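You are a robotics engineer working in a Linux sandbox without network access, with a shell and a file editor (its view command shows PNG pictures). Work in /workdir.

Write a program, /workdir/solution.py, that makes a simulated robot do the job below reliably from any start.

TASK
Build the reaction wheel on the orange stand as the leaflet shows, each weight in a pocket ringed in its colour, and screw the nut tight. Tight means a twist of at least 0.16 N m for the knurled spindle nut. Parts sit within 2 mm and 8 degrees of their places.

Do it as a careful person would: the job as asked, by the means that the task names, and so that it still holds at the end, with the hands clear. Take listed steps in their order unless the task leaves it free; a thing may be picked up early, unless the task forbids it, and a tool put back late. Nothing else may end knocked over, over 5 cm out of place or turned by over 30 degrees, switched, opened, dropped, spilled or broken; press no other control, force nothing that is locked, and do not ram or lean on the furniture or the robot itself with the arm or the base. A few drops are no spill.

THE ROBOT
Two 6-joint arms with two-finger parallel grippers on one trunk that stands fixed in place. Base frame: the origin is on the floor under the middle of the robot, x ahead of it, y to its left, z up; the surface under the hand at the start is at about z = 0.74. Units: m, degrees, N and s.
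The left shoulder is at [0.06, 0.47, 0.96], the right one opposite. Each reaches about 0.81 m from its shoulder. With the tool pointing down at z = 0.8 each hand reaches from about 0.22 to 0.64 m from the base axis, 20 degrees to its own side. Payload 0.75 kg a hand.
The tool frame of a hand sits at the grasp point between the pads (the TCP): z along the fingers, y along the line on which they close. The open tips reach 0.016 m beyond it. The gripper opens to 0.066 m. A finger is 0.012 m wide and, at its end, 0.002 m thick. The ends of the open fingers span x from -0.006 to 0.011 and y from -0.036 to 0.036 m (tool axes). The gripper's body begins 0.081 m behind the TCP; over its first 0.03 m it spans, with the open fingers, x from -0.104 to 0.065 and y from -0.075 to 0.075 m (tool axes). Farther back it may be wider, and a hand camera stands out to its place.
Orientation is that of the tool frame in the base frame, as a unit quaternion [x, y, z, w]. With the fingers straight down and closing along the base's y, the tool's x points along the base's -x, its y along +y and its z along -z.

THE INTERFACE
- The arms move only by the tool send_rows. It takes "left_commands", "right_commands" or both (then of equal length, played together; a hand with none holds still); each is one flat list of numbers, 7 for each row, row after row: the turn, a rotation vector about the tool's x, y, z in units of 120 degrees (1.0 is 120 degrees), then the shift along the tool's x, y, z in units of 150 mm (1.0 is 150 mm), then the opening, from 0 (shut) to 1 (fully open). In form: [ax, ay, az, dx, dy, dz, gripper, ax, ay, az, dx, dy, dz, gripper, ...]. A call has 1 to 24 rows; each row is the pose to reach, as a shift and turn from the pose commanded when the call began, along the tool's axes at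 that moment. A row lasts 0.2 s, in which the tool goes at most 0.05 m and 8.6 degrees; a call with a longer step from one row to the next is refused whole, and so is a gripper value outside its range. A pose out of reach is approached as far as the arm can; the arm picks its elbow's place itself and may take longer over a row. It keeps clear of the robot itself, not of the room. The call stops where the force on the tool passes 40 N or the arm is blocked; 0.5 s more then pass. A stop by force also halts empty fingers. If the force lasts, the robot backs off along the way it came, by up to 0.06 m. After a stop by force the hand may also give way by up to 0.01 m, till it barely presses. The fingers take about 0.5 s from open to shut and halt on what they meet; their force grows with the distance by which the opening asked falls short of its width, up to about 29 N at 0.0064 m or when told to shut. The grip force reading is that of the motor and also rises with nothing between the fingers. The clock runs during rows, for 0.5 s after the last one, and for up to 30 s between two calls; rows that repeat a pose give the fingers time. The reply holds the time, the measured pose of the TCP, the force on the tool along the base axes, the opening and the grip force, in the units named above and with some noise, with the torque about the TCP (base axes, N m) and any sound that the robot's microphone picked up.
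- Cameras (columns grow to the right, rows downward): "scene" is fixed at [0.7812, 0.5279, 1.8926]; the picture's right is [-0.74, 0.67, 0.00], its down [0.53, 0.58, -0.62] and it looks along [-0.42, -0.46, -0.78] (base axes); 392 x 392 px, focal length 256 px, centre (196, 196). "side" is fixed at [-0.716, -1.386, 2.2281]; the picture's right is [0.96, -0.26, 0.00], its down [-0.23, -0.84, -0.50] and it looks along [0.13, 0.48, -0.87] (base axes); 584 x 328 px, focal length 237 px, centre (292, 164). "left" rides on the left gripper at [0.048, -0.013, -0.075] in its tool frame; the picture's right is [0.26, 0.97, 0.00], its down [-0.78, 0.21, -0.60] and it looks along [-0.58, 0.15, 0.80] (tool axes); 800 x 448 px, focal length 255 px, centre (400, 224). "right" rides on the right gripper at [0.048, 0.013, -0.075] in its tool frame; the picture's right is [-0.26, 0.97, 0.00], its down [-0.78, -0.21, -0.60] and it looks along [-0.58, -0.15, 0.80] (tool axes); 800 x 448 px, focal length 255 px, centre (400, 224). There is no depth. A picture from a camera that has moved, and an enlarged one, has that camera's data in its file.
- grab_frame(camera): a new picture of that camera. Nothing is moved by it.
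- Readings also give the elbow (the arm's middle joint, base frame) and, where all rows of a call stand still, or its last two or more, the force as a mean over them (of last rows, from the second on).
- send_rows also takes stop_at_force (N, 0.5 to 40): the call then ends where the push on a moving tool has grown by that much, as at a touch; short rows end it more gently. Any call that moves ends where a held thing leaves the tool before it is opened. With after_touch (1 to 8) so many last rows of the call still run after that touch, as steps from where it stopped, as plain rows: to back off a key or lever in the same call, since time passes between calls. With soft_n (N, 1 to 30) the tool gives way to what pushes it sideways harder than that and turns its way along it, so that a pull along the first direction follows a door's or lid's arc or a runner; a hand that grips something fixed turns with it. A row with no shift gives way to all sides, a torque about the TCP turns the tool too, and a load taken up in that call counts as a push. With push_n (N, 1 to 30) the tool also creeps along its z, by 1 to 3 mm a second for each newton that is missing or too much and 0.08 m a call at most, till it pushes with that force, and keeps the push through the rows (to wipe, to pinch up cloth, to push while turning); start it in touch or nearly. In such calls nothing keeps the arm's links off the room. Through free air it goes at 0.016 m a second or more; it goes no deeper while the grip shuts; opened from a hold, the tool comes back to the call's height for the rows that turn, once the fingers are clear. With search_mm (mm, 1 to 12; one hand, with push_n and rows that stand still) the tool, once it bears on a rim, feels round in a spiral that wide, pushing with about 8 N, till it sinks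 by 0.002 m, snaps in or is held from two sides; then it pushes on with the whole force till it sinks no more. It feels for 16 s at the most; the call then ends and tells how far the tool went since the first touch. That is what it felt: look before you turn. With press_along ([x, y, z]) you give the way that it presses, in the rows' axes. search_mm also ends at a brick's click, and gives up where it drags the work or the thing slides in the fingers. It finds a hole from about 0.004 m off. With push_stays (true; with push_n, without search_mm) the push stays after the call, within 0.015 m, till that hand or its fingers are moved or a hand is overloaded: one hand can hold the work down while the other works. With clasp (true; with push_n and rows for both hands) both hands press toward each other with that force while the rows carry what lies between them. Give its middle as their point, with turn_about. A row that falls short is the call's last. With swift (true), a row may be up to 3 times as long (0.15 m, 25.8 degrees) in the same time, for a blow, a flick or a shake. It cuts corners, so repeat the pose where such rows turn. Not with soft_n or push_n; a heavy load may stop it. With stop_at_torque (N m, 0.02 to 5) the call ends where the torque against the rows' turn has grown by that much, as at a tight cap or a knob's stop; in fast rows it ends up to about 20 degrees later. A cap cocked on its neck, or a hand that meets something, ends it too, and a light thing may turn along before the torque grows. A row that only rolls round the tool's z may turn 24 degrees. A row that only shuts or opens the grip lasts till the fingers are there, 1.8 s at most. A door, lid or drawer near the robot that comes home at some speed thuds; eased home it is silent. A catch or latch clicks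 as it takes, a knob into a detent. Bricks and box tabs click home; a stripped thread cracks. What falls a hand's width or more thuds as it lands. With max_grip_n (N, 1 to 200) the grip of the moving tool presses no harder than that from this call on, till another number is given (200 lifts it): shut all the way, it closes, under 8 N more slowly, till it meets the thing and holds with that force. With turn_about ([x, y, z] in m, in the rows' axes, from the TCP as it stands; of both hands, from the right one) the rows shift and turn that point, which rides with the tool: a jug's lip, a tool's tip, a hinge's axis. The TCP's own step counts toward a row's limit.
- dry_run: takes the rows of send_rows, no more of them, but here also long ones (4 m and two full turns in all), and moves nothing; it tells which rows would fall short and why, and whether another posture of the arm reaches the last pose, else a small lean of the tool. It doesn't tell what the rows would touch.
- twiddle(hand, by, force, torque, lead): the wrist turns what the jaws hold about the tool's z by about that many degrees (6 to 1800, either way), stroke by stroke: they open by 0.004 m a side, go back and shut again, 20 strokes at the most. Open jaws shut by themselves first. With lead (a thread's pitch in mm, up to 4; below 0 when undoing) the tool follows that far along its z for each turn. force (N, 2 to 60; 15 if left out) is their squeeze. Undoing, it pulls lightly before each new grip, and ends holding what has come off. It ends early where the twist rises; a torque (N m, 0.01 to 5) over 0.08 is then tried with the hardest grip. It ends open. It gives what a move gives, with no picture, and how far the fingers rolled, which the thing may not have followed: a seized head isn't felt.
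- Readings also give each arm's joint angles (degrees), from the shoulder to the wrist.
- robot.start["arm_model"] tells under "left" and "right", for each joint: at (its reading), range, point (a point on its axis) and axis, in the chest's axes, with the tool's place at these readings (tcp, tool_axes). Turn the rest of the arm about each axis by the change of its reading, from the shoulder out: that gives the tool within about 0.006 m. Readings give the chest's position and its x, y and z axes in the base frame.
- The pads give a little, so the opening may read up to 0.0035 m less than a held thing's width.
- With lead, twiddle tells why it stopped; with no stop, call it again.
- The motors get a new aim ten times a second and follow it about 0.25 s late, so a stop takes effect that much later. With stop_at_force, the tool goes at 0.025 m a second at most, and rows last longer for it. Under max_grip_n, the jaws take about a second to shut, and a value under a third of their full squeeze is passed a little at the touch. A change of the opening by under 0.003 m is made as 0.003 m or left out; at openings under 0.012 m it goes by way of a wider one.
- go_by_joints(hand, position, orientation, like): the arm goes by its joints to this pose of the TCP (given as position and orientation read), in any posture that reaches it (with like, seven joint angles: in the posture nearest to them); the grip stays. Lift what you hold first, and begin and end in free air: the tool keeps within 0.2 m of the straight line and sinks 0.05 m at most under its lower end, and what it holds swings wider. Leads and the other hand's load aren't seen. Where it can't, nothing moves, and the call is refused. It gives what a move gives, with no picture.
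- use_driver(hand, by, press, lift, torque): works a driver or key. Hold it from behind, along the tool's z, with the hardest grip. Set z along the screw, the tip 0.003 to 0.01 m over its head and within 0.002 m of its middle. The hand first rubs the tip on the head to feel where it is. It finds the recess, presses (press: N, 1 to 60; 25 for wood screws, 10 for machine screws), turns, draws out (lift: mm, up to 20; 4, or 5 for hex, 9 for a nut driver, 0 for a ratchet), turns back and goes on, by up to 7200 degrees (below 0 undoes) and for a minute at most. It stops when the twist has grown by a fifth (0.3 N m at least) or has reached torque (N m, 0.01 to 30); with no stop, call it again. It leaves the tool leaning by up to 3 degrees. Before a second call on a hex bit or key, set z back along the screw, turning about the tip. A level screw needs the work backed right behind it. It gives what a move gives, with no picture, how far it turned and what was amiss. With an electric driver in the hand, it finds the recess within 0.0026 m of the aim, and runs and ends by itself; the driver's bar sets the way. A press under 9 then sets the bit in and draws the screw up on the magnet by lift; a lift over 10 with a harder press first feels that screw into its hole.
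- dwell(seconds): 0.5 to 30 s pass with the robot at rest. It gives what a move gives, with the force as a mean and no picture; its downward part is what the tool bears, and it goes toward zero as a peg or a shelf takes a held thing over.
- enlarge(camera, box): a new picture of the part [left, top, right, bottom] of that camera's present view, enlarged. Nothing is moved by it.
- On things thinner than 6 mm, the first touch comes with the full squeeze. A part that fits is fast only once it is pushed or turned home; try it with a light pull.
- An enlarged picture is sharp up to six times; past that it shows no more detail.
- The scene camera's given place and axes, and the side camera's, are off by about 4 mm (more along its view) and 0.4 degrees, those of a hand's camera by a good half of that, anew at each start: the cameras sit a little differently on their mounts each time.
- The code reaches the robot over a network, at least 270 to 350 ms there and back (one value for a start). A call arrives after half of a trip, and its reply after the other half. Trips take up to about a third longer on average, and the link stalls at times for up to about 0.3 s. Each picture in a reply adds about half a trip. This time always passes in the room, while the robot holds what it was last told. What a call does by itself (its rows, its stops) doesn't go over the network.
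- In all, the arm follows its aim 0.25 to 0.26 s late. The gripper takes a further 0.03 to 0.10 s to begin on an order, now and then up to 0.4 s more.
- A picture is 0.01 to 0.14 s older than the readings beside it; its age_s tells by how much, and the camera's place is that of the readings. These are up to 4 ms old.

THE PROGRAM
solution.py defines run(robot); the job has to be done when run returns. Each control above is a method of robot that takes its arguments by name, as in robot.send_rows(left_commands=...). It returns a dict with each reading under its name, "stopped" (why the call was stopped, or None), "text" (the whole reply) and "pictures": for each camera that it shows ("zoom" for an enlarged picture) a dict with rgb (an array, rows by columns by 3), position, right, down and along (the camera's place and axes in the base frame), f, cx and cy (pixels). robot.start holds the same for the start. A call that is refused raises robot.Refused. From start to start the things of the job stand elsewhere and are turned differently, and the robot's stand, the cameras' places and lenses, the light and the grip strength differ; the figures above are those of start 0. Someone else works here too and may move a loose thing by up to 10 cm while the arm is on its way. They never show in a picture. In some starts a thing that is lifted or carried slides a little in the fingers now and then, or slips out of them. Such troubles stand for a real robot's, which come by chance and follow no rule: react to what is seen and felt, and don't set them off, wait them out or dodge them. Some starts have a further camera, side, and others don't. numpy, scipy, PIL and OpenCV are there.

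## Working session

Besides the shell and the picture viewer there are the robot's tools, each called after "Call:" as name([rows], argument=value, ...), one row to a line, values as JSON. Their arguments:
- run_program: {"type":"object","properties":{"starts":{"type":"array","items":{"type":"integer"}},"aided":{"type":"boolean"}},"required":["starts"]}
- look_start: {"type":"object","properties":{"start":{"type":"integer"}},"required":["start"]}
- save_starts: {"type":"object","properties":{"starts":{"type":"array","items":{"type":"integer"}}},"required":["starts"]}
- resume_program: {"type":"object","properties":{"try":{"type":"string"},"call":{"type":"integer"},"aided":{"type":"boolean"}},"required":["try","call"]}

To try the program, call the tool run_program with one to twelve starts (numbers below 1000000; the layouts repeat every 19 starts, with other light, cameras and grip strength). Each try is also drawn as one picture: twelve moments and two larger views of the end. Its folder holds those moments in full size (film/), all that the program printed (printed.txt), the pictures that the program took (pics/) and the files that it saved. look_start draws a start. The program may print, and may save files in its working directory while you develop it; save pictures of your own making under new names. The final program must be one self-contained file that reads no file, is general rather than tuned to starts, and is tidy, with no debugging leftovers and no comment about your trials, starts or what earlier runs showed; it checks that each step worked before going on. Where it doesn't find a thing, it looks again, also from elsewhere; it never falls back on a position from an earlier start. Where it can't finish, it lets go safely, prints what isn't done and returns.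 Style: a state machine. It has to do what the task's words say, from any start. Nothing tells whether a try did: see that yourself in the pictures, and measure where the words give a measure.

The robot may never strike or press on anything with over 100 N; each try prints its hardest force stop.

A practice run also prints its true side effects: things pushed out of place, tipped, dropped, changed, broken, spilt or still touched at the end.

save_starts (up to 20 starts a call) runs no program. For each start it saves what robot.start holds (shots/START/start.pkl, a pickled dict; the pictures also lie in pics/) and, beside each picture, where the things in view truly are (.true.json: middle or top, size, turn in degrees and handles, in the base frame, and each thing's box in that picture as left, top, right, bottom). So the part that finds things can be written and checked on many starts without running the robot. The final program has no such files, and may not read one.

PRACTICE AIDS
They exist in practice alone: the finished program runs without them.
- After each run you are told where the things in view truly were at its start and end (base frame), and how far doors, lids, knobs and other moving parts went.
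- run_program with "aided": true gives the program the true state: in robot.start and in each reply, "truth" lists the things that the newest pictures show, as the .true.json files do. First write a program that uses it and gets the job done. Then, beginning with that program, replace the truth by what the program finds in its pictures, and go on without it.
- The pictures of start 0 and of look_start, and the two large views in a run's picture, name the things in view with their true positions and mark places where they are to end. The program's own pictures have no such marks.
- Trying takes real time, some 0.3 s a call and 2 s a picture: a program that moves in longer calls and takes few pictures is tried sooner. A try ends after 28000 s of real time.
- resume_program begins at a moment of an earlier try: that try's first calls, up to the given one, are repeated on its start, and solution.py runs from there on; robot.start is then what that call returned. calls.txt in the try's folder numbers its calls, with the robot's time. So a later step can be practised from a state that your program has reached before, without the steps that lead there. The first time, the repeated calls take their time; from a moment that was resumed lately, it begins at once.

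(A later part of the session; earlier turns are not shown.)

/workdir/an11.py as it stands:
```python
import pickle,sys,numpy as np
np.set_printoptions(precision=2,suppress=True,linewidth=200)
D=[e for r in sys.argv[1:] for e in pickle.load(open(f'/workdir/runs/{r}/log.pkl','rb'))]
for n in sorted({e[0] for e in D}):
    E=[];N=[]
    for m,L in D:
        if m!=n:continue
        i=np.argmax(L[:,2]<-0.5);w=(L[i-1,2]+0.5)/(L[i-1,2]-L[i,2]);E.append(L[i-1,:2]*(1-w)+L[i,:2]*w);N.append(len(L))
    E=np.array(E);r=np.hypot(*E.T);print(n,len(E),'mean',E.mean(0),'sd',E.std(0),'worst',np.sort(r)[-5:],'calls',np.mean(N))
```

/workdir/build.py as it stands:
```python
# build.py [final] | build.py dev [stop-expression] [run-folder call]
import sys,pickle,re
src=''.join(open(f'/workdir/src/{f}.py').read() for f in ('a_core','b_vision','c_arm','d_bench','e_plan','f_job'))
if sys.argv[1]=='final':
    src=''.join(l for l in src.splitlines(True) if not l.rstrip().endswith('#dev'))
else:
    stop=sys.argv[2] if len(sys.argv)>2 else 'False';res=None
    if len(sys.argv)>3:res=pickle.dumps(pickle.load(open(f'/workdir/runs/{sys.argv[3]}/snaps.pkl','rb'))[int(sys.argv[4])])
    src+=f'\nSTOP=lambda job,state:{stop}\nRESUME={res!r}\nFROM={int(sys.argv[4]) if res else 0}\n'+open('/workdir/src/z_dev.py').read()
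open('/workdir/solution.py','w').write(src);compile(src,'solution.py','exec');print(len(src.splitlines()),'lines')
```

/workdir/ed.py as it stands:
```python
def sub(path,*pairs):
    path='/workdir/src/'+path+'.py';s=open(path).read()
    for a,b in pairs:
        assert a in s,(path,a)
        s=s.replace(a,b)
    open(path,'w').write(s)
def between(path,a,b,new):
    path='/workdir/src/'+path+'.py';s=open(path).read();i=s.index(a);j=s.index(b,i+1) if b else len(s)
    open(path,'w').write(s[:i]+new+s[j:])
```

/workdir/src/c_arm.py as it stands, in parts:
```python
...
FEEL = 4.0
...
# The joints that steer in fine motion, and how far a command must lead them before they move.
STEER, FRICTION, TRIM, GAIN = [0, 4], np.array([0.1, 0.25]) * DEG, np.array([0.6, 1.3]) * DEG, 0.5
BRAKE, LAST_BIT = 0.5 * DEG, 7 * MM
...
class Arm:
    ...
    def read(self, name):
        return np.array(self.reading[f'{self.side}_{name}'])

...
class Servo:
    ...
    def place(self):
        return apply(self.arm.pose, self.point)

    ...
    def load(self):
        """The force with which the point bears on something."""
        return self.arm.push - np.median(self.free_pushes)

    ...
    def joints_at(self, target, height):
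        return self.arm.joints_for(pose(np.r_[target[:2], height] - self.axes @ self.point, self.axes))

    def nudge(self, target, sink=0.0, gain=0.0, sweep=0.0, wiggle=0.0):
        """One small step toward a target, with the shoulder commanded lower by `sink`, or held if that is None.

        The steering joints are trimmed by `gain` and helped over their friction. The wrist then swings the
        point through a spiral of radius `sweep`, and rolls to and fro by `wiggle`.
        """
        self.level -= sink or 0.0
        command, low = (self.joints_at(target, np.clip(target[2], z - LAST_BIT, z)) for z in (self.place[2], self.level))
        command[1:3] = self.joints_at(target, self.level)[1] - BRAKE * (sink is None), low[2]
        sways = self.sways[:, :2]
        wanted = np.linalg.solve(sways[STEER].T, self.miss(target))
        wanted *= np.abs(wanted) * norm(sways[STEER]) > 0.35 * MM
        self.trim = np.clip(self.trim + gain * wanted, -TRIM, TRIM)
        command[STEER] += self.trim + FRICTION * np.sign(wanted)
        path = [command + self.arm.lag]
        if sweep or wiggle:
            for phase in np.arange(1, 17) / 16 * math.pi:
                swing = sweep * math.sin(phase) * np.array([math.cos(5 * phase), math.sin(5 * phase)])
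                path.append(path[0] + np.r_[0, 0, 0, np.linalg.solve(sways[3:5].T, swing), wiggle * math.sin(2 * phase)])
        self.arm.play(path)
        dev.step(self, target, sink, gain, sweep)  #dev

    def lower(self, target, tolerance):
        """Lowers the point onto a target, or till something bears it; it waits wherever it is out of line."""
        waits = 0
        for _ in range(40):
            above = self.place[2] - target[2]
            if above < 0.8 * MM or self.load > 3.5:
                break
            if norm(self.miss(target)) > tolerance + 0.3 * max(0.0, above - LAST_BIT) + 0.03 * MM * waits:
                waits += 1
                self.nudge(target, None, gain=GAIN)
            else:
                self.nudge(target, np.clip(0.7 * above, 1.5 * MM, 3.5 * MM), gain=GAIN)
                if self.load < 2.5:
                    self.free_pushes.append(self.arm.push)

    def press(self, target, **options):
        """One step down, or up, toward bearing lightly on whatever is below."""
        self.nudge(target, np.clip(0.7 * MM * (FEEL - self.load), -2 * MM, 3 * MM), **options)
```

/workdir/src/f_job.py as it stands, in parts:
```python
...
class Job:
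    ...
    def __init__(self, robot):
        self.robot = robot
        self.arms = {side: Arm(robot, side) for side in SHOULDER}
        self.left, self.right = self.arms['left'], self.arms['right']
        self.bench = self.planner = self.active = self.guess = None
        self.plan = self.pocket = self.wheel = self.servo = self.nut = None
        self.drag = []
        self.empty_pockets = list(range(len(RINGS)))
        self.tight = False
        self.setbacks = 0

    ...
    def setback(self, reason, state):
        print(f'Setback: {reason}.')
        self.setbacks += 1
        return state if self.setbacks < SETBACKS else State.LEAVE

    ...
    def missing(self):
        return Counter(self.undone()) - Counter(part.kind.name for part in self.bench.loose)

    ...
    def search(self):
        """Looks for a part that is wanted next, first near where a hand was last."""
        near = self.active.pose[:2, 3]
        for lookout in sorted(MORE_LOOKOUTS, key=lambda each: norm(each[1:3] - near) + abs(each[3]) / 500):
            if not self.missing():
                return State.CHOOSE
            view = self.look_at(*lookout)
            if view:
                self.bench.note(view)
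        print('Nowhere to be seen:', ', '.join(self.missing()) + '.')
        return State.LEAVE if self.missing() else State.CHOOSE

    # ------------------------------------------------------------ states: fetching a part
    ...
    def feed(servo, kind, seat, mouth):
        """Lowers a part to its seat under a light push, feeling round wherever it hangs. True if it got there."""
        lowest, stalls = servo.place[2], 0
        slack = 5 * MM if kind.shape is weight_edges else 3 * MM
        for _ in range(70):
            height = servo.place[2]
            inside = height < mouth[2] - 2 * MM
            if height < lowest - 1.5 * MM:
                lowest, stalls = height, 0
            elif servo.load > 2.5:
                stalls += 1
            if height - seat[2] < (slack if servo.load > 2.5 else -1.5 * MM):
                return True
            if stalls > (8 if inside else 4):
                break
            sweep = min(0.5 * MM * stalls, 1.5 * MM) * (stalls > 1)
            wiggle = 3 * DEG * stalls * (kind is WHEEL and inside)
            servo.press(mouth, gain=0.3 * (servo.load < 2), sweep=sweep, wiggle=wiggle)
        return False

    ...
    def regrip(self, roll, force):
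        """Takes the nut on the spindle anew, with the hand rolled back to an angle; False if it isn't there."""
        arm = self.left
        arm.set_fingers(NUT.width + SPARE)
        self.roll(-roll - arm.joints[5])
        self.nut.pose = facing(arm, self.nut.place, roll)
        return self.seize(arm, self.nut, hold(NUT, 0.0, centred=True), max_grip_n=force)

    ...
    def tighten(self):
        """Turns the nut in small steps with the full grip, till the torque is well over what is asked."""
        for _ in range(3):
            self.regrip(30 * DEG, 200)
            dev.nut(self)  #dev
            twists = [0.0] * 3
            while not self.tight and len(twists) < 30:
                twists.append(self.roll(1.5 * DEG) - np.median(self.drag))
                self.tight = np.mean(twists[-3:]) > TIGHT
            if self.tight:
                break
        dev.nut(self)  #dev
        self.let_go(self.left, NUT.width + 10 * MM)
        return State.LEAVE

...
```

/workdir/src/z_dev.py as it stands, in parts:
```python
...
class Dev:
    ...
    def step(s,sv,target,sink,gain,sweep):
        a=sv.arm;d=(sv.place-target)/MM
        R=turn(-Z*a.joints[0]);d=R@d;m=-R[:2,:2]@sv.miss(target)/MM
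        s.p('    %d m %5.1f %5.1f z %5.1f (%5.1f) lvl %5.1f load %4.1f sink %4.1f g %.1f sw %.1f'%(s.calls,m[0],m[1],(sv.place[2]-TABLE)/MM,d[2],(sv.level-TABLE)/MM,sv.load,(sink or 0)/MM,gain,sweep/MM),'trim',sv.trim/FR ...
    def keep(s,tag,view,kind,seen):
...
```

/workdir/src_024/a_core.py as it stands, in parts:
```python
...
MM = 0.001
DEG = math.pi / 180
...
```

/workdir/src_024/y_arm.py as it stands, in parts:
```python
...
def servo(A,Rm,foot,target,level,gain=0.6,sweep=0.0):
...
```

Call:
run_program(starts=[2,3], aided=true)

```text
start 2: the program ran to its end; ended at 1280 s after 1061 calls; force stops 0; side effects: none; picture: runs/029_start2/film.png
truly, at the start (base frame, m): spacer ring middle [0.385, 0.199, 0.745], turned -86.0 degrees; pocketed reaction wheel middle [0.565, 0.341, 0.751], turned -38.0 degrees; brass rim weight middle [0.399, 0.042, 0.75], turned -60.0 degrees; steel rim weight middle [0.54, 0.008, 0.75], turned -87.0 degrees; aluminium rim weight middle [0.338, -0.079, 0.75], turned -116.0 degrees; steel rim weight middle [0.503, -0.071, 0.75], turned -117.0 degrees; brass rim weight middle [0.371, -0.099, 0.75], turned -103.0 degrees; steel rim weight middle [0.388, -0.134, 0.75], turned -122.0 degrees; aluminium rim weight middle [0.576, -0.003, 0.75], turned -116.0 degrees; clamp disc middle [0.587, -0.112, 0.746], turned -101.0 degrees; knurled spindle nut middle [0.6, 0.153, 0.747], turned -94.0 degrees
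truly, at the end (base frame, m): spacer ring middle [0.385, 0.199, 0.745], turned -86.0 degrees; pocketed reaction wheel middle [0.565, 0.341, 0.751], turned -38.0 degrees; brass rim weight middle [0.399, 0.042, 0.75], turned -60.0 degrees; steel rim weight middle [0.54, 0.008, 0.75], turned -87.0 degrees; aluminium rim weight middle [0.338, -0.079, 0.75], turned -116.0 degrees; steel rim weight middle [0.503, -0.071, 0.75], turned -117.0 degrees; brass rim weight middle [0.371, -0.099, 0.75], turned -103.0 degrees; steel rim weight middle [0.388, -0.134, 0.75], turned -122.0 degrees; aluminium rim weight middle [0.576, -0.003, 0.75], turned -116.0 degrees; clamp disc middle [0.587, -0.112, 0.746], turned -101.0 degrees; knurled spindle nut middle [0.6, 0.153, 0.747], turned -94.0 degrees; leaflet middle [0.781, 0.172, 0.873], turned -97.0 degrees

start 3: the program ran to its end; ended at 1095 s after 874 calls; force stops 0; side effects: none; picture: runs/029_start3/film.png
truly, at the start (base frame, m): spacer ring middle [0.4, 0.159, 0.745], turned -94.0 degrees; pocketed reaction wheel middle [0.557, 0.341, 0.751], turned -68.0 degrees; brass rim weight middle [0.602, -0.006, 0.75], turned -104.0 degrees; steel rim weight middle [0.343, 0.092, 0.75], turned -115.0 degrees; aluminium rim weight middle [0.378, -0.114, 0.75], turned -53.0 degrees; brass rim weight middle [0.319, -0.05, 0.75], turned -66.0 degrees; steel rim weight middle [0.415, -0.125, 0.75], turned -105.0 degrees; aluminium rim weight middle [0.452, -0.032, 0.75], turned -62.0 degrees; steel rim weight middle [0.376, 0.018, 0.75], turned -110.0 degrees; clamp disc middle [0.621, -0.092, 0.746], turned -84.0 degrees; knurled spindle nut middle [0.607, 0.19, 0.747], turned -87.0 degrees
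truly, at the end (base frame, m): spacer ring middle [0.4, 0.159, 0.745], turned -94.0 degrees; pocketed reaction wheel middle [0.557, 0.341, 0.751], turned -68.0 degrees; brass rim weight middle [0.602, -0.006, 0.75], turned -104.0 degrees; steel rim weight middle [0.343, 0.092, 0.75], turned -115.0 degrees; aluminium rim weight middle [0.378, -0.114, 0.75], turned -53.0 degrees; brass rim weight middle [0.319, -0.05, 0.75], turned -66.0 degrees; steel rim weight middle [0.415, -0.125, 0.75], turned -105.0 degrees; aluminium rim weight middle [0.452, -0.032, 0.75], turned -62.0 degrees; steel rim weight middle [0.376, 0.018, 0.75], turned -110.0 degrees; clamp disc middle [0.621, -0.092, 0.746], turned -84.0 degrees; knurled spindle nut middle [0.607, 0.19, 0.747], turned -87.0 degrees; leaflet middle [0.759, 0.187, 0.873], turned -92.0 degrees
```

```bash
cd /workdir && python3 an11.py 029_start2 029_start3
```

```text
0 36 mean [-0.46  0.01] sd [0.54 0.37] worst [1.24 1.25 1.29 1.57 1.6 ] calls 9.805555555555555
1 36 mean [-0.37 -0.08] sd [0.57 0.42] worst [1.17 1.22 1.26 1.4  1.74] calls 10.472222222222221
2 36 mean [-0.46 -0.05] sd [0.68 0.38] worst [1.43 1.46 1.71 1.78 1.88] calls 10.75
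3 36 mean [-0.33  0.04] sd [0.51 0.32] worst [1.02 1.09 1.15 1.38 2.09] calls 10.722222222222221
```

```bash
cd /workdir && python3 - <<'E'
import pickle,sys,numpy as np
np.set_printoptions(precision=2,suppress=True,linewidth=200)
D=[e for r in ('029_start2','029_start3') for e in pickle.load(open(f'/workdir/runs/{r}/log.pkl','rb'))]
for n in range(4):
  A=[];B=[]
  for m,L in D:
    if m!=n:continue
    i=np.argmax(L[:,2]<-0.5);A.append(L[i]-L[i-1]);B.append(np.r_[L[i-1,:3],L[i-1,0]-0.29*L[i-1,2],L[i,10:16]-L[i-1,4:10]])
  A=np.array(A);B=np.array(B);print(n,'step mean',A.mean(0)[:10],'\n   sd',A.std(0)[:10],'\n  before',B.mean(0),'\n   sd',B.std(0))
E
```

```text
0 step mean [-0.66  0.04 -2.55  0.92 -0.    0.21  0.09  0.03 -0.04 -0.02] 
   sd [1.04 0.38 1.25 1.34 0.03 0.17 0.22 0.13 0.32 0.12] 
  before [-0.14 -0.01  0.59 -0.31 -0.06  0.56  0.39 -0.11 -0.42  0.15] 
   sd [0.63 0.42 1.25 0.55 0.14 0.22 0.36 0.17 0.33 0.23]
1 step mean [-0.79  0.1  -2.51  0.74  0.    0.19  0.12  0.02 -0.04 -0.01] 
   sd [1.07 0.36 1.36 1.15 0.03 0.14 0.19 0.13 0.31 0.14] 
  before [-0.07 -0.11  0.55 -0.23 -0.05  0.57  0.35 -0.08 -0.37  0.13] 
   sd [0.75 0.4  1.12 0.69 0.09 0.25 0.33 0.18 0.29 0.24]
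2 step mean [-1.   -0.01 -2.54  0.68  0.    0.18  0.12 -0.01  0.03  0.  ] 
   sd [1.03 0.41 1.13 1.08 0.03 0.12 0.21 0.17 0.32 0.13] 
  before [-0.04 -0.05  0.6  -0.21 -0.07  0.56  0.33 -0.1  -0.3   0.13] 
   sd [0.75 0.4  0.87 0.69 0.12 0.27 0.43 0.18 0.28 0.25]
3 step mean [-0.93 -0.07 -2.86  0.73 -0.01  0.24  0.09  0.01  0.01  0.01] 
   sd [0.96 0.51 1.29 0.9  0.04 0.14 0.15 0.1  0.25 0.08] 
  before [ 0.02  0.07  0.61 -0.15 -0.06  0.57  0.4  -0.1  -0.37  0.14] 
   sd [0.57 0.37 1.06 0.55 0.1  0.29 0.33 0.15 0.32 0.18]
```

```bash
cd /workdir && python3 - <<'E'
exec(open('ed.py').read())
sub('c_arm',("STEER, FRICTION, TRIM, GAIN = [0, 4], np.array([0.1, 0.25]) * DEG, np.array([0.6, 1.3]) * DEG, 0.5","STEER, FRICTION, TRIM = [0, 4], np.array([0.1, 0.2]) * DEG, np.array([0.6, 1.3]) * DEG"),(", gain=GAIN",""),
("def nudge(self, target, sink=0.0, gain=0.0,","def nudge(self, target, sink, gain=0.3,"),
("""        command, low = (self.joints_at(target, np.clip(target[2], z - LAST_BIT, z)) for z in (self.place[2], self.level))
        command[1:3] = self.joints_at(target, self.level)[1] - BRAKE * (sink is None), low[2]
""","""        height = np.clip(self.place[2], self.level - LAST_BIT, self.level + LAST_BIT)
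        command = self.joints_at(target, np.clip(target[2], height - LAST_BIT, height))
        command[1] = self.joints_at(target, self.level)[1] - BRAKE * (sink is None)
"""),
("""    def press(self, target, **options):
        \"\"\"One step down, or up, toward bearing lightly on whatever is below.\"\"\"
        self.nudge(target, np.clip(0.7 * MM * (FEEL - self.load), -2 * MM, 3 * MM), **options)""",
"""    def press(self, target, **options):
        \"\"\"One step down, or up, toward bearing lightly on whatever is below.\"\"\"
        self.nudge(target, np.clip(0.7 * MM * (FEEL - self.load), -2 * MM, 3 * MM), 0.3 * (self.load < 2), **options)"""))
sub('f_job',("servo.press(mouth, gain=0.3 * (servo.load < 2), sweep","servo.press(mouth, sweep"),
("""        self.bench = self.planner = self.active = self.guess = None
""","""        self.active = self.right
        self.bench = self.planner = self.guess = None
"""),
("""            self.regrip(30 * DEG, 200)
""","""            if not self.regrip(30 * DEG, 200):
                return self.setback('the nut is not between the fingers', State.TIGHTEN)
"""),
("""        print('Nowhere to be seen:', ', '.join(self.missing()) + '.')
        return State.LEAVE if self.missing() else State.CHOOSE
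""","""        if not self.missing():
            return State.CHOOSE
        print('Nowhere to be seen:', ', '.join(self.missing()) + '.')
        return State.LEAVE
"""))
sub('z_dev',("'trim',sv.trim/FRICTION","'trim',sv.trim/DEG*10"))
E
cat > sm.py <<'E'
# sm.py run-prefix : summary of a batch
import sys,glob,re
for d in sorted(glob.glob(f'/workdir/runs/{sys.argv[1]}_start*'),key=lambda d:int(d.split('start')[-1])):
    P=open(d+'/printed.txt').read().strip().split('\n');print('---',d.split('/')[-1],' | '.join(l for l in P if not l.startswith('Setback'))[:250])
    try:
        for l in open(d+'/log.txt'):
            if l.startswith(('SETBACK','  !!','  lost')):print('   ',l.strip()[:170])
    except FileNotFoundError:print('   ',[l for l in P if l.startswith('Setback')])
E
python3 build.py dev "job.setbacks>7"
```

```text
1486 lines
```

Call:
run_program(starts=[7,8,9,10,11,12,13,14,15,16,17,18], aided=true)

```text
start 7: the program ran to its end; ended at 1254 s after 937 calls; force stops 0; side effects: none; picture: runs/030_start7/film.png
truly, at the start (base frame, m): spacer ring middle [0.511, 0.235, 0.745], turned -71.0 degrees; pocketed reaction wheel middle [0.471, 0.338, 0.751], turned -76.0 degrees; brass rim weight middle [0.405, -0.003, 0.75], turned -119.0 degrees; steel rim weight middle [0.544, -0.043, 0.75], turned -98.0 degrees; aluminium rim weight middle [0.554, -0.169, 0.75], turned -105.0 degrees; steel rim weight middle [0.5, -0.103, 0.75], turned -89.0 degrees; brass rim weight middle [0.353, -0.061, 0.75], turned -60.0 degrees; steel rim weight middle [0.507, -0.195, 0.75], turned -100.0 degrees; aluminium rim weight middle [0.37, 0.09, 0.75], turned -61.0 degrees; steel rim weight middle [0.393, 0.055, 0.75], turned -90.0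 degrees; clamp disc middle [0.607, -0.089, 0.746], turned -90.0 degrees
truly, at the end (base frame, m): pocketed reaction wheel middle [0.492, 0.11, 0.805], turned -88.0 degrees; brass rim weight middle [0.493, 0.073, 0.807], turned -111.0 degrees; steel rim weight middle [0.518, 0.136, 0.807], turned -63.0 degrees; aluminium rim weight middle [0.529, 0.111, 0.807], turned -79.0 degrees; steel rim weight middle [0.467, 0.083, 0.807], turned -60.0 degrees; brass rim weight middle [0.491, 0.147, 0.807], turned -26.0 degrees; steel rim weight middle [0.519, 0.084, 0.807], turned -52.0 degrees; aluminium rim weight middle [0.455, 0.108, 0.807], turned -55.0 degrees; steel rim weight middle [0.465, 0.135, 0.807], turned -78.0 degrees; clamp disc middle [0.492, 0.109, 0.823], turned -62.0 degrees; knurled spindle nut middle [0.492, 0.11, 0.838], turned 97.0 degrees
Setback: the brass weight did not go in.
Setback: the steel weight is not between the fingers.
Setback: a part slipped out of the fingers.
The wheel is built and the nut is tight.
real 887 s, cpu 35 s, 937 calls, 148 pictures

start 8: the program ran to its end; ended at 1312 s after 912 calls; force stops 0; side effects: none; picture: runs/030_start8/film.png
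truly, at the start (base frame, m): spacer ring middle [0.364, 0.142, 0.745], turned -110.0 degrees; pocketed reaction wheel middle [0.45, 0.333, 0.751], turned -66.0 degrees; brass rim weight middle [0.586, 0.039, 0.75], turned -60.0 degrees; steel rim weight middle [0.486, -0.048, 0.75], turned -73.0 degrees; aluminium rim weight middle [0.476, -0.175, 0.75], turned -91.0 degrees; steel rim weight middle [0.362, 0.034, 0.75], turned -88.0 degrees; brass rim weight middle [0.577, 0.004, 0.75], turned -98.0 degrees; steel rim weight middle [0.492, -0.118, 0.75], turned -112.0 degrees; aluminium rim weight middle [0.436, -0.021, 0.75], turned -111.0 degrees; steel rim weight middle [0.347, -0.009, 0.75], turned -84.0 degrees; clamp disc middle [0.599, -0.084, 0.746], turned -55.0 degrees; knurled spindle nut middle [0.566, 0.214, 0.747], turned -106.0 degrees
truly, at the end (base frame, m): pocketed reaction wheel middle [0.492, 0.11, 0.805], turned -90.0 degrees; brass rim weight middle [0.493, 0.073, 0.807], turned -73.0 degrees; steel rim weight middle [0.518, 0.084, 0.807], turned -45.0 degrees; aluminium rim weight middle [0.529, 0.11, 0.807], turned -47.0 degrees; steel rim weight middle [0.466, 0.083, 0.807], turned -76.0 degrees; brass rim weight middle [0.492, 0.146, 0.807], turned -82.0 degrees; steel rim weight middle [0.518, 0.136, 0.807], turned -72.0 degrees; aluminium rim weight middle [0.455, 0.11, 0.807], turned -101.0 degrees; steel rim weight middle [0.465, 0.136, 0.807], turned -56.0 degrees; clamp disc middle [0.492, 0.11, 0.823], turned -16.0 degrees; knurled spindle nut middle [0.492, 0.11, 0.838], turned 71.0 degrees
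The wheel is built and the nut is tight.
real 896 s, cpu 38 s, 912 calls, 144 pictures

start 9: the program ran to its end; ended at 1152 s after 885 calls; force stops 0; side effects: none; picture: runs/030_start9/film.png
truly, at the start (base frame, m): spacer ring middle [0.401, 0.195, 0.745], turned -58.0 degrees; pocketed reaction wheel middle [0.474, 0.363, 0.751], turned -54.0 degrees; brass rim weight middle [0.483, -0.046, 0.75], turned -104.0 degrees; steel rim weight middle [0.4, 0.04, 0.75], turned -96.0 degrees; aluminium rim weight middle [0.349, -0.05, 0.75], turned -86.0 degrees; steel rim weight middle [0.454, -0.112, 0.75], turned -104.0 degrees; brass rim weight middle [0.401, -0.095, 0.75], turned -119.0 degrees; steel rim weight middle [0.585, -0.147, 0.75], turned -116.0 degrees; aluminium rim weight middle [0.623, 0.067, 0.75], turned -117.0 degrees; steel rim weight middle [0.357, 0.023, 0.75], turned -112.0 degrees; clamp disc middle [0.602, -0.042, 0.746], turned -63.0 degrees; knurled spindle nut middle [0.676, 0.171, 0.747], turned -72.0 degrees
truly, at the end (base frame, m): pocketed reaction wheel middle [0.492, 0.11, 0.805], turned -90.0 degrees; brass rim weight middle [0.492, 0.073, 0.807], turned -116.0 degrees; steel rim weight middle [0.465, 0.084, 0.807], turned -91.0 degrees; aluminium rim weight middle [0.455, 0.11, 0.807], turned -68.0 degrees; steel rim weight middle [0.518, 0.084, 0.807], turned -75.0 degrees; brass rim weight middle [0.492, 0.147, 0.807], turned -95.0 degrees; steel rim weight middle [0.518, 0.136, 0.807], turned -70.0 degrees; aluminium rim weight middle [0.528, 0.11, 0.807], turned -96.0 degrees; steel rim weight middle [0.466, 0.136, 0.807], turned -95.0 degrees; clamp disc middle [0.492, 0.11, 0.823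], turned -17.0 degrees; knurled spindle nut middle [0.492, 0.11, 0.838], turned 79.0 degrees
Setback: the spacer did not go in.
The wheel is built and the nut is tight.
real 828 s, cpu 31 s, 885 calls, 134 pictures

start 10: the program ran to its end; ended at 1184 s after 881 calls; force stops 0; side effects: none; picture: runs/030_start10/film.png
truly, at the start (base frame, m): spacer ring middle [0.55, 0.251, 0.745], turned -118.0 degrees; pocketed reaction wheel middle [0.568, 0.368, 0.751], turned -86.0 degrees; brass rim weight middle [0.402, 0.042, 0.75], turned -88.0 degrees; steel rim weight middle [0.37, 0.019, 0.75], turned -64.0 degrees; aluminium rim weight middle [0.413, -0.169, 0.75], turned -116.0 degrees; steel rim weight middle [0.427, -0.095, 0.75], turned -111.0 degrees; brass rim weight middle [0.378, -0.092, 0.75], turned -109.0 degrees; steel rim weight middle [0.491, -0.108, 0.75], turned -65.0 degrees; aluminium rim weight middle [0.444, -0.024, 0.75], turned -109.0 degrees; steel rim weight middle [0.533, 0.01, 0.75], turned -111.0 degrees; clamp disc middle [0.593, -0.115, 0.746], turned -113.0 degrees; knurled spindle nut middle [0.606, 0.136, 0.747], turned -117.0 degrees
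truly, at the end (base frame, m): pocketed reaction wheel middle [0.492, 0.11, 0.805], turned -90.0 degrees; brass rim weight middle [0.492, 0.146, 0.807], turned -68.0 degrees; steel rim weight middle [0.466, 0.135, 0.807], turned -37.0 degrees; aluminium rim weight middle [0.529, 0.109, 0.807], turned -70.0 degrees; steel rim weight middle [0.466, 0.083, 0.807], turned -98.0 degrees; brass rim weight middle [0.492, 0.072, 0.807], turned -98.0 degrees; steel rim weight middle [0.519, 0.083, 0.807], turned -32.0 degrees; aluminium rim weight middle [0.455, 0.109, 0.807], turned -99.0 degrees; steel rim weight middle [0.519, 0.136, 0.807], turned -79.0 degrees; clamp disc middle [0.492, 0.11, 0.823], turned -62.0 degrees; knurled spindle nut middle [0.492, 0.11, 0.838], turned 103.0 degrees
Setback: the steel weight is not between the fingers.
Setback: a part slipped out of the fingers.
The wheel is built and the nut is tight.
real 852 s, cpu 34 s, 881 calls, 140 pictures

start 11: the program ran to its end; ended at 1255 s after 882 calls; force stops 0; side effects: none; picture: runs/030_start11/film.png
truly, at the start (base frame, m): spacer ring middle [0.348, 0.186, 0.745], turned -71.0 degrees; pocketed reaction wheel middle [0.384, 0.327, 0.751], turned -53.0 degrees; brass rim weight middle [0.627, 0.078, 0.75], turned -95.0 degrees; steel rim weight middle [0.563, -0.001, 0.75], turned -92.0 degrees; aluminium rim weight middle [0.437, -0.182, 0.75], turned -87.0 degrees; steel rim weight middle [0.411, -0.128, 0.75], turned -58.0 degrees; brass rim weight middle [0.348, -0.106, 0.75], turned -98.0 degrees; steel rim weight middle [0.495, -0.146, 0.75], turned -82.0 degrees; aluminium rim weight middle [0.389, 0.065, 0.75], turned -86.0 degrees; steel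 rim weight middle [0.318, -0.013, 0.75], turned -70.0 degrees; clamp disc middle [0.605, -0.105, 0.746], turned -74.0 degrees; knurled spindle nut middle [0.519, 0.301, 0.747], turned -69.0 degrees
truly, at the end (base frame, m): pocketed reaction wheel middle [0.492, 0.11, 0.805], turned -87.0 degrees; brass rim weight middle [0.49, 0.147, 0.807], turned -121.0 degrees; steel rim weight middle [0.517, 0.137, 0.807], turned -77.0 degrees; aluminium rim weight middle [0.529, 0.112, 0.807], turned -39.0 degrees; steel rim weight middle [0.52, 0.085, 0.807], turned -21.0 degrees; brass rim weight middle [0.494, 0.073, 0.807], turned -78.0 degrees; steel rim weight middle [0.468, 0.082, 0.807], turned -52.0 degrees; aluminium rim weight middle [0.455, 0.108, 0.807], turned -78.0 degrees; steel rim weight middle [0.465, 0.134, 0.807], turned -39.0 degrees; clamp disc middle [0.492, 0.11, 0.823], turned -36.0 degrees; knurled spindle nut middle [0.492, 0.11, 0.838], turned 97.0 degrees
Setback: the steel weight is not where it was.
Setback: the steel weight is not where it was.
Setback: the steel weight is not between the fingers.
Setback: the brass weight did not go in.
The wheel is built and the nut is tight.
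real 881 s, cpu 38 s, 882 calls, 146 pictures

start 12: the program ran to its end; ended at 1263 s after 870 calls; force stops 0; side effects: none; picture: runs/030_start12/film.png
truly, at the start (base frame, m): spacer ring middle [0.36, 0.221, 0.745], turned -64.0 degrees; pocketed reaction wheel middle [0.457, 0.357, 0.751], turned -55.0 degrees; brass rim weight middle [0.414, 0.046, 0.75], turned -64.0 degrees; steel rim weight middle [0.36, 0.022, 0.75], turned -102.0 degrees; aluminium rim weight middle [0.448, -0.114, 0.75], turned -76.0 degrees; steel rim weight middle [0.406, -0.022, 0.75], turned -95.0 degrees; brass rim weight middle [0.413, -0.134, 0.75], turned -113.0 degrees; steel rim weight middle [0.614, -0.015, 0.75], turned -88.0 degrees; aluminium rim weight middle [0.548, -0.011, 0.75], turned -106.0 degrees; steel rim weight middle [0.438, -0.012, 0.75], turned -96.0 degrees; clamp disc middle [0.576, -0.109, 0.746], turned -87.0 degrees; knurled spindle nut middle [0.518, 0.254, 0.747], turned -101.0 degrees; leaflet middle [0.766, 0.202, 0.873], turned -89.0 degrees
truly, at the end (base frame, m): pocketed reaction wheel middle [0.492, 0.11, 0.805], turned -91.0 degrees; brass rim weight middle [0.492, 0.147, 0.807], turned -69.0 degrees; steel rim weight middle [0.466, 0.137, 0.807], turned -84.0 degrees; aluminium rim weight middle [0.455, 0.111, 0.807], turned -51.0 degrees; steel rim weight middle [0.465, 0.085, 0.807], turned -84.0 degrees; brass rim weight middle [0.491, 0.074, 0.807], turned -80.0 degrees; steel rim weight middle [0.518, 0.135, 0.807], turned -12.0 degrees; aluminium rim weight middle [0.528, 0.109, 0.807], turned -75.0 degrees; steel rim weight middle [0.517, 0.084, 0.807], turned -84.0 degrees; clamp disc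 middle [0.492, 0.11, 0.823], turned -44.0 degrees; knurled spindle nut middle [0.492, 0.11, 0.838], turned 73.0 degrees
Setback: the steel weight is not where it was.
The wheel is built and the nut is tight.
real 873 s, cpu 38 s, 870 calls, 140 pictures

start 13: the program ran to its end; ended at 1134 s after 838 calls; force stops 0; side effects: none; picture: runs/030_start13/film.png
truly, at the start (base frame, m): spacer ring middle [0.392, 0.191, 0.745], turned -82.0 degrees; pocketed reaction wheel middle [0.427, 0.346, 0.751], turned -23.0 degrees; brass rim weight middle [0.574, 0.017, 0.75], turned -110.0 degrees; steel rim weight middle [0.385, 0.108, 0.75], turned -128.0 degrees; aluminium rim weight middle [0.338, -0.044, 0.75], turned -86.0 degrees; steel rim weight middle [0.511, -0.076, 0.75], turned -67.0 degrees; brass rim weight middle [0.459, -0.093, 0.75], turned -121.0 degrees; steel rim weight middle [0.552, -0.024, 0.75], turned -94.0 degrees; aluminium rim weight middle [0.475, -0.003, 0.75], turned -88.0 degrees; steel rim weight middle [0.391, 0.033, 0.75], turned -89.0 degrees; clamp disc middle [0.583, -0.103, 0.746], turned -83.0 degrees; knurled spindle nut middle [0.587, 0.186, 0.747], turned -71.0 degrees
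truly, at the end (base frame, m): pocketed reaction wheel middle [0.492, 0.11, 0.805], turned -88.0 degrees; brass rim weight middle [0.494, 0.073, 0.807], turned -65.0 degrees; steel rim weight middle [0.465, 0.135, 0.807], turned -116.0 degrees; aluminium rim weight middle [0.455, 0.109, 0.807], turned -66.0 degrees; steel rim weight middle [0.519, 0.086, 0.807], turned -32.0 degrees; brass rim weight middle [0.49, 0.147, 0.807], turned -85.0 degrees; steel rim weight middle [0.517, 0.137, 0.807], turned -55.0 degrees; aluminium rim weight middle [0.529, 0.112, 0.807], turned -112.0 degrees; steel rim weight middle [0.467, 0.083, 0.807], turned -79.0 degrees; clamp disc middle [0.492, 0.11, 0.823], turned -38.0 degrees; knurled spindle nut middle [0.492, 0.11, 0.838], turned 127.0 degrees
The wheel is built and the nut is tight.
real 847 s, cpu 31 s, 838 calls, 135 pictures

start 14: the program ran to its end; ended at 1218 s after 882 calls; force stops 0; side effects: none; picture: runs/030_start14/film.png
truly, at the start (base frame, m): spacer ring middle [0.375, 0.116, 0.745], turned -67.0 degrees; pocketed reaction wheel middle [0.498, 0.334, 0.751], turned -21.0 degrees; brass rim weight middle [0.396, -0.073, 0.75], turned -118.0 degrees; steel rim weight middle [0.423, -0.007, 0.75], turned -61.0 degrees; aluminium rim weight middle [0.371, -0.141, 0.75], turned -103.0 degrees; steel rim weight middle [0.536, -0.107, 0.75], turned -111.0 degrees; brass rim weight middle [0.418, -0.109, 0.75], turned -72.0 degrees; steel rim weight middle [0.405, -0.164, 0.75], turned -65.0 degrees; aluminium rim weight middle [0.605, 0.093, 0.75], turned -83.0 degrees; steel rim weight middle [0.465, -0.061, 0.75], turned -79.0 degrees; clamp disc middle [0.609, -0.031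, 0.746], turned -94.0 degrees; knurled spindle nut middle [0.589, 0.196, 0.747], turned -101.0 degrees
truly, at the end (base frame, m): pocketed reaction wheel middle [0.492, 0.11, 0.805], turned -92.0 degrees; brass rim weight middle [0.493, 0.146, 0.807], turned -100.0 degrees; steel rim weight middle [0.467, 0.136, 0.807], turned -47.0 degrees; aluminium rim weight middle [0.529, 0.109, 0.807], turned -67.0 degrees; steel rim weight middle [0.518, 0.083, 0.807], turned -78.0 degrees; brass rim weight middle [0.491, 0.073, 0.807], turned -55.0 degrees; steel rim weight middle [0.519, 0.135, 0.807], turned -20.0 degrees; aluminium rim weight middle [0.455, 0.111, 0.807], turned -51.0 degrees; steel rim weight middle [0.465, 0.085, 0.807], turned -98.0 degrees; clamp disc middle [0.493, 0.11, 0.823], turned -18.0 degrees; knurled spindle nut middle [0.492, 0.11, 0.838], turned 73.0 degrees
Setback: the brass weight did not go in.
Setback: the brass weight did not go in.
The wheel is built and the nut is tight.
real 912 s, cpu 31 s, 882 calls, 140 pictures

start 15: the program ran to its end; ended at 1181 s after 871 calls; force stops 0; side effects: none; picture: runs/030_start15/film.png
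truly, at the start (base frame, m): spacer ring middle [0.366, 0.127, 0.745], turned -79.0 degrees; pocketed reaction wheel middle [0.539, 0.349, 0.751], turned -61.0 degrees; brass rim weight middle [0.398, -0.005, 0.75], turned -118.0 degrees; steel rim weight middle [0.393, 0.057, 0.75], turned -97.0 degrees; aluminium rim weight middle [0.333, -0.149, 0.75], turned -103.0 degrees; steel rim weight middle [0.603, -0.017, 0.75], turned -68.0 degrees; brass rim weight middle [0.568, 0.025, 0.75], turned -110.0 degrees; steel rim weight middle [0.484, -0.143, 0.75], turned -117.0 degrees; aluminium rim weight middle [0.506, -0.02, 0.75], turned -106.0 degrees; steel rim weight middle [0.446, -0.061, 0.75], turned -97.0 degrees; clamp disc middle [0.593, -0.093, 0.746], turned -71.0 degrees; knurled spindle nut middle [0.541, 0.245, 0.747], turned -100.0 degrees
truly, at the end (base frame, m): pocketed reaction wheel middle [0.492, 0.11, 0.805], turned -88.0 degrees; brass rim weight middle [0.49, 0.147, 0.807], turned -100.0 degrees; steel rim weight middle [0.464, 0.135, 0.807], turned -87.0 degrees; aluminium rim weight middle [0.455, 0.108, 0.807], turned -70.0 degrees; steel rim weight middle [0.517, 0.137, 0.807], turned -13.0 degrees; brass rim weight middle [0.494, 0.072, 0.807], turned -68.0 degrees; steel rim weight middle [0.519, 0.085, 0.807], turned -85.0 degrees; aluminium rim weight middle [0.529, 0.111, 0.807], turned -76.0 degrees; steel rim weight middle [0.467, 0.082, 0.807], turned -89.0 degrees; clamp disc middle [0.492, 0.11, 0.823], turned -35.0 degrees; knurled spindle nut middle [0.492, 0.11, 0.838], turned 72.0 degrees
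Setback: the brass weight did not go in.
The wheel is built and the nut is tight.
real 851 s, cpu 32 s, 871 calls, 139 pictures

start 16: the program ran to its end; ended at 1069 s after 767 calls; force stops 0; side effects: none; picture: runs/030_start16/film.png
truly, at the start (base frame, m): spacer ring middle [0.517, 0.274, 0.745], turned -60.0 degrees; pocketed reaction wheel middle [0.41, 0.351, 0.751], turned -78.0 degrees; brass rim weight middle [0.411, 0.001, 0.75], turned -67.0 degrees; steel rim weight middle [0.444, 0.002, 0.75], turned -118.0 degrees; aluminium rim weight middle [0.323, -0.046, 0.75], turned -61.0 degrees; steel rim weight middle [0.453, -0.105, 0.75], turned -115.0 degrees; brass rim weight middle [0.35, 0.021, 0.75], turned -92.0 degrees; steel rim weight middle [0.488, -0.105, 0.75], turned -79.0 degrees; aluminium rim weight middle [0.432, -0.033, 0.75], turned -124.0 degrees; steel rim weight middle [0.47, -0.064, 0.75], turned -63.0 degrees; clamp disc middle [0.589, -0.076, 0.746], turned -85.0 degrees; knurled spindle nut middle [0.578, 0.24, 0.747], turned -91.0 degrees; leaflet middle [0.745, 0.218, 0.873], turned -97.0 degrees
truly, at the end (base frame, m): pocketed reaction wheel middle [0.492, 0.11, 0.805], turned -89.0 degrees; brass rim weight middle [0.493, 0.073, 0.807], turned -56.0 degrees; steel rim weight middle [0.466, 0.135, 0.807], turned -123.0 degrees; aluminium rim weight middle [0.455, 0.109, 0.807], turned -39.0 degrees; steel rim weight middle [0.518, 0.136, 0.807], turned -80.0 degrees; brass rim weight middle [0.491, 0.146, 0.807], turned -69.0 degrees; steel rim weight middle [0.519, 0.084, 0.807], turned -48.0 degrees; aluminium rim weight middle [0.529, 0.11, 0.807], turned -106.0 degrees; steel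 rim weight middle [0.467, 0.083, 0.807], turned -38.0 degrees; clamp disc middle [0.492, 0.11, 0.823], turned -34.0 degrees; knurled spindle nut middle [0.492, 0.11, 0.838], turned 63.0 degrees
The wheel is built and the nut is tight.
real 799 s, cpu 29 s, 767 calls, 127 pictures

start 17: the program ran to its end; ended at 1325 s after 946 calls; force stops 0; side effects: none; picture: runs/030_start17/film.png
truly, at the start (base frame, m): spacer ring middle [0.449, 0.235, 0.745], turned -63.0 degrees; pocketed reaction wheel middle [0.524, 0.349, 0.751], turned -90.0 degrees; steel rim weight middle [0.45, 0.003, 0.75], turned -74.0 degrees; aluminium rim weight middle [0.563, -0.132, 0.75], turned -122.0 degrees; steel rim weight middle [0.592, -0.044, 0.75], turned -64.0 degrees; brass rim weight middle [0.434, -0.108, 0.75], turned -68.0 degrees; steel rim weight middle [0.499, -0.065, 0.75], turned -109.0 degrees; aluminium rim weight middle [0.46, -0.042, 0.75], turned -125.0 degrees; steel rim weight middle [0.384, 0.075, 0.75], turned -121.0 degrees; clamp disc middle [0.615, 0.027, 0.746], turned -88.0 degrees; knurled spindle nut middle [0.614, 0.229, 0.747], turned -63.0 degrees
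truly, at the end (base frame, m): pocketed reaction wheel middle [0.492, 0.11, 0.805], turned -89.0 degrees; brass rim weight middle [0.493, 0.073, 0.807], turned -53.0 degrees; steel rim weight middle [0.465, 0.135, 0.807], turned -57.0 degrees; aluminium rim weight middle [0.528, 0.11, 0.807], turned -81.0 degrees; steel rim weight middle [0.518, 0.136, 0.807], turned -29.0 degrees; brass rim weight middle [0.491, 0.146, 0.807], turned -35.0 degrees; steel rim weight middle [0.519, 0.084, 0.807], turned -78.0 degrees; aluminium rim weight middle [0.455, 0.109, 0.807], turned -139.0 degrees; steel rim weight middle [0.466, 0.083, 0.807], turned -115.0 degrees; clamp disc middle [0.492, 0.109, 0.823], turned -94.0 degrees; knurled spindle nut middle [0.492, 0.11, 0.838], turned 90.0 degrees
Setback: the brass weight did not go in.
Setback: the brass weight did not go in.
The wheel is built and the nut is tight.
real 967 s, cpu 35 s, 946 calls, 148 pictures

start 18: the program ran to its end; ended at 1092 s after 737 calls; force stops 0; side effects: none; picture: runs/030_start18/film.png
truly, at the start (base frame, m): spacer ring middle [0.445, 0.214, 0.745], turned -80.0 degrees; pocketed reaction wheel middle [0.499, 0.374, 0.751], turned -56.0 degrees; brass rim weight middle [0.394, 0.076, 0.75], turned -82.0 degrees; steel rim weight middle [0.368, 0.03, 0.75], turned -126.0 degrees; aluminium rim weight middle [0.335, -0.13, 0.75], turned -105.0 degrees; steel rim weight middle [0.516, -0.098, 0.75], turned -66.0 degrees; brass rim weight middle [0.498, -0.062, 0.75], turned -62.0 degrees; steel rim weight middle [0.385, -0.14, 0.75], turned -82.0 degrees; aluminium rim weight middle [0.476, 0.012, 0.75], turned -127.0 degrees; steel rim weight middle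 [0.322, 0.075, 0.75], turned -99.0 degrees; clamp disc middle [0.642, -0.064, 0.746], turned -127.0 degrees; knurled spindle nut middle [0.523, 0.26, 0.747], turned -53.0 degrees; leaflet middle [0.736, 0.259, 0.873], turned -81.0 degrees
truly, at the end (base frame, m): pocketed reaction wheel middle [0.492, 0.11, 0.805], turned -90.0 degrees; brass rim weight middle [0.492, 0.146, 0.807], turned -72.0 degrees; steel rim weight middle [0.466, 0.136, 0.807], turned -112.0 degrees; aluminium rim weight middle [0.456, 0.11, 0.807], turned -81.0 degrees; steel rim weight middle [0.466, 0.083, 0.807], turned -36.0 degrees; brass rim weight middle [0.492, 0.073, 0.807], turned -39.0 degrees; steel rim weight middle [0.319, 0.006, 0.747], turned -168.0 degrees; aluminium rim weight middle [0.529, 0.11, 0.807], turned -155.0 degrees; steel rim weight middle [0.406, 0.113, 0.747], turned -71.0 degrees; clamp disc middle [0.642, -0.064, 0.746], turned -127.0 degrees
Setback: the wheel has turned in the fingers.
Setback: the brass weight did not go in.
Setback: the brass weight did not go in.
Setback: the brass weight did not go in.
Setback: a part slipped out of the fingers.
Setback: a part slipped out of the fingers.
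Setback: a part slipped out of the fingers.
Setback: a part slipped out of the fingers.
real 761 s, cpu 41 s, 737 calls, 142 pictures
```

```bash
cd /workdir && python3 sm.py 030
```

```text
--- 030_start7 The wheel is built and the nut is tight. | real 887 s, cpu 35 s, 937 calls, 148 pictures
    SETBACK 223 the brass weight did not go in
    SETBACK 380 the steel weight is not between the fingers
    lost at [ 506.1 -193.4  792.4] 0.027 [('brass rim', None, [0.014, 0.014, 0.02]), ('steel rim', None, [0.014, 0.014, 0.02]), ('aluminium', None, [0.014, 0.014, 0.02]), ('s
    !! 723 stopped in row 5 (left hand): the held thing left the tool; the commanded pose is now the measured one ['stopped in row 5 (left hand): the held thing left the tool
    SETBACK 723 a part slipped out of the fingers
    lost at [365.   -0.  797.5] 0.0 [('clamp dis', None, [0.078, 0.078, 0.013])]
--- 030_start8 The wheel is built and the nut is tight. | real 896 s, cpu 38 s, 912 calls, 144 pictures
--- 030_start9 The wheel is built and the nut is tight. | real 828 s, cpu 31 s, 885 calls, 134 pictures
    SETBACK 114 the spacer did not go in
--- 030_start10 The wheel is built and the nut is tight. | real 852 s, cpu 34 s, 881 calls, 140 pictures
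    SETBACK 181 the steel weight is not between the fingers
    lost at [369.2  18.9 769.4] 0.0 [('brass rim', None, [0.014, 0.014, 0.02]), ('steel rim', None, [0.014, 0.014, 0.02]), ('aluminium', None, [0.014, 0.014, 0.02]), ('steel 
    !! 637 stopped in row 5 (left hand): the held thing left the tool; the commanded pose is now the measured one ['stopped in row 5 (left hand): the held thing left the tool
    SETBACK 637 a part slipped out of the fingers
    lost at [368.6  -0.2 805.5] 0.0 [('clamp dis', None, [0.078, 0.078, 0.013])]
--- 030_start11 The wheel is built and the nut is tight. | real 881 s, cpu 38 s, 882 calls, 146 pictures
    SETBACK 140 the steel weight is not where it was
    SETBACK 142 the steel weight is not where it was
    SETBACK 208 the steel weight is not between the fingers
    lost at [321.9 -16.8 806.3] 0.0268 [('brass rim', None, [0.014, 0.014, 0.02]), ('steel rim', None, [0.014, 0.014, 0.02]), ('aluminium', None, [0.014, 0.014, 0.02]), ('ste
    SETBACK 250 the brass weight did not go in
--- 030_start12 The wheel is built and the nut is tight. | real 873 s, cpu 38 s, 870 calls, 140 pictures
    SETBACK 142 the steel weight is not where it was
--- 030_start13 The wheel is built and the nut is tight. | real 847 s, cpu 31 s, 838 calls, 135 pictures
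--- 030_start14 The wheel is built and the nut is tight. | real 912 s, cpu 31 s, 882 calls, 140 pictures
    SETBACK 230 the brass weight did not go in
    SETBACK 333 the brass weight did not go in
--- 030_start15 The wheel is built and the nut is tight. | real 851 s, cpu 32 s, 871 calls, 139 pictures
    SETBACK 203 the brass weight did not go in
--- 030_start16 The wheel is built and the nut is tight. | real 799 s, cpu 29 s, 767 calls, 127 pictures
--- 030_start17 The wheel is built and the nut is tight. | real 967 s, cpu 35 s, 946 calls, 148 pictures
    SETBACK 492 the brass weight did not go in
    SETBACK 514 the brass weight did not go in
--- 030_start18 real 761 s, cpu 41 s, 737 calls, 142 pictures
    SETBACK 142 the wheel has turned in the fingers
    SETBACK 226 the brass weight did not go in
    SETBACK 246 the brass weight did not go in
    SETBACK 271 the brass weight did not go in
    !! 316 stopped in row 7 (left hand): the held thing left the tool; the commanded pose is now the measured one ['stopped in row 7 (left hand): the held thing left the tool
    SETBACK 316 a part slipped out of the fingers
    lost at [461.5 138.  865.9] 0.0 [('brass rim', None, [0.014, 0.014, 0.02]), ('steel rim', None, [0.014, 0.014, 0.02]), ('steel rim', None, [0.014, 0.014, 0.02]), ('brass 
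    SETBACK 620 a part slipped out of the fingers
    lost at [374.2  24.9 852.2] 0.0 [('brass rim', None, [0.014, 0.014, 0.02]), ('steel rim', None, [0.014, 0.014, 0.02]), ('aluminium', None, [0.014, 0.014, 0.02]), ('steel 
    !! 643 stopped in row 3 (left hand): the held thing left the tool; the commanded pose is now the measured one ['stopped in row 3 (left hand): the held thing left the tool
    SETBACK 643 a part slipped out of the fingers
    lost at [353.5   8.6 849.2] 0.0 [('brass rim', None, [0.014, 0.014, 0.02]), ('steel rim', None, [0.014, 0.014, 0.02]), ('aluminium', None, [0.014, 0.014, 0.02]), ('steel 
    !! 737 stopped in row 5 (left hand): the held thing left the tool; the commanded pose is now the measured one ['stopped in row 5 (left hand): the held thing left the tool
    SETBACK 737 a part slipped out of the fingers
```

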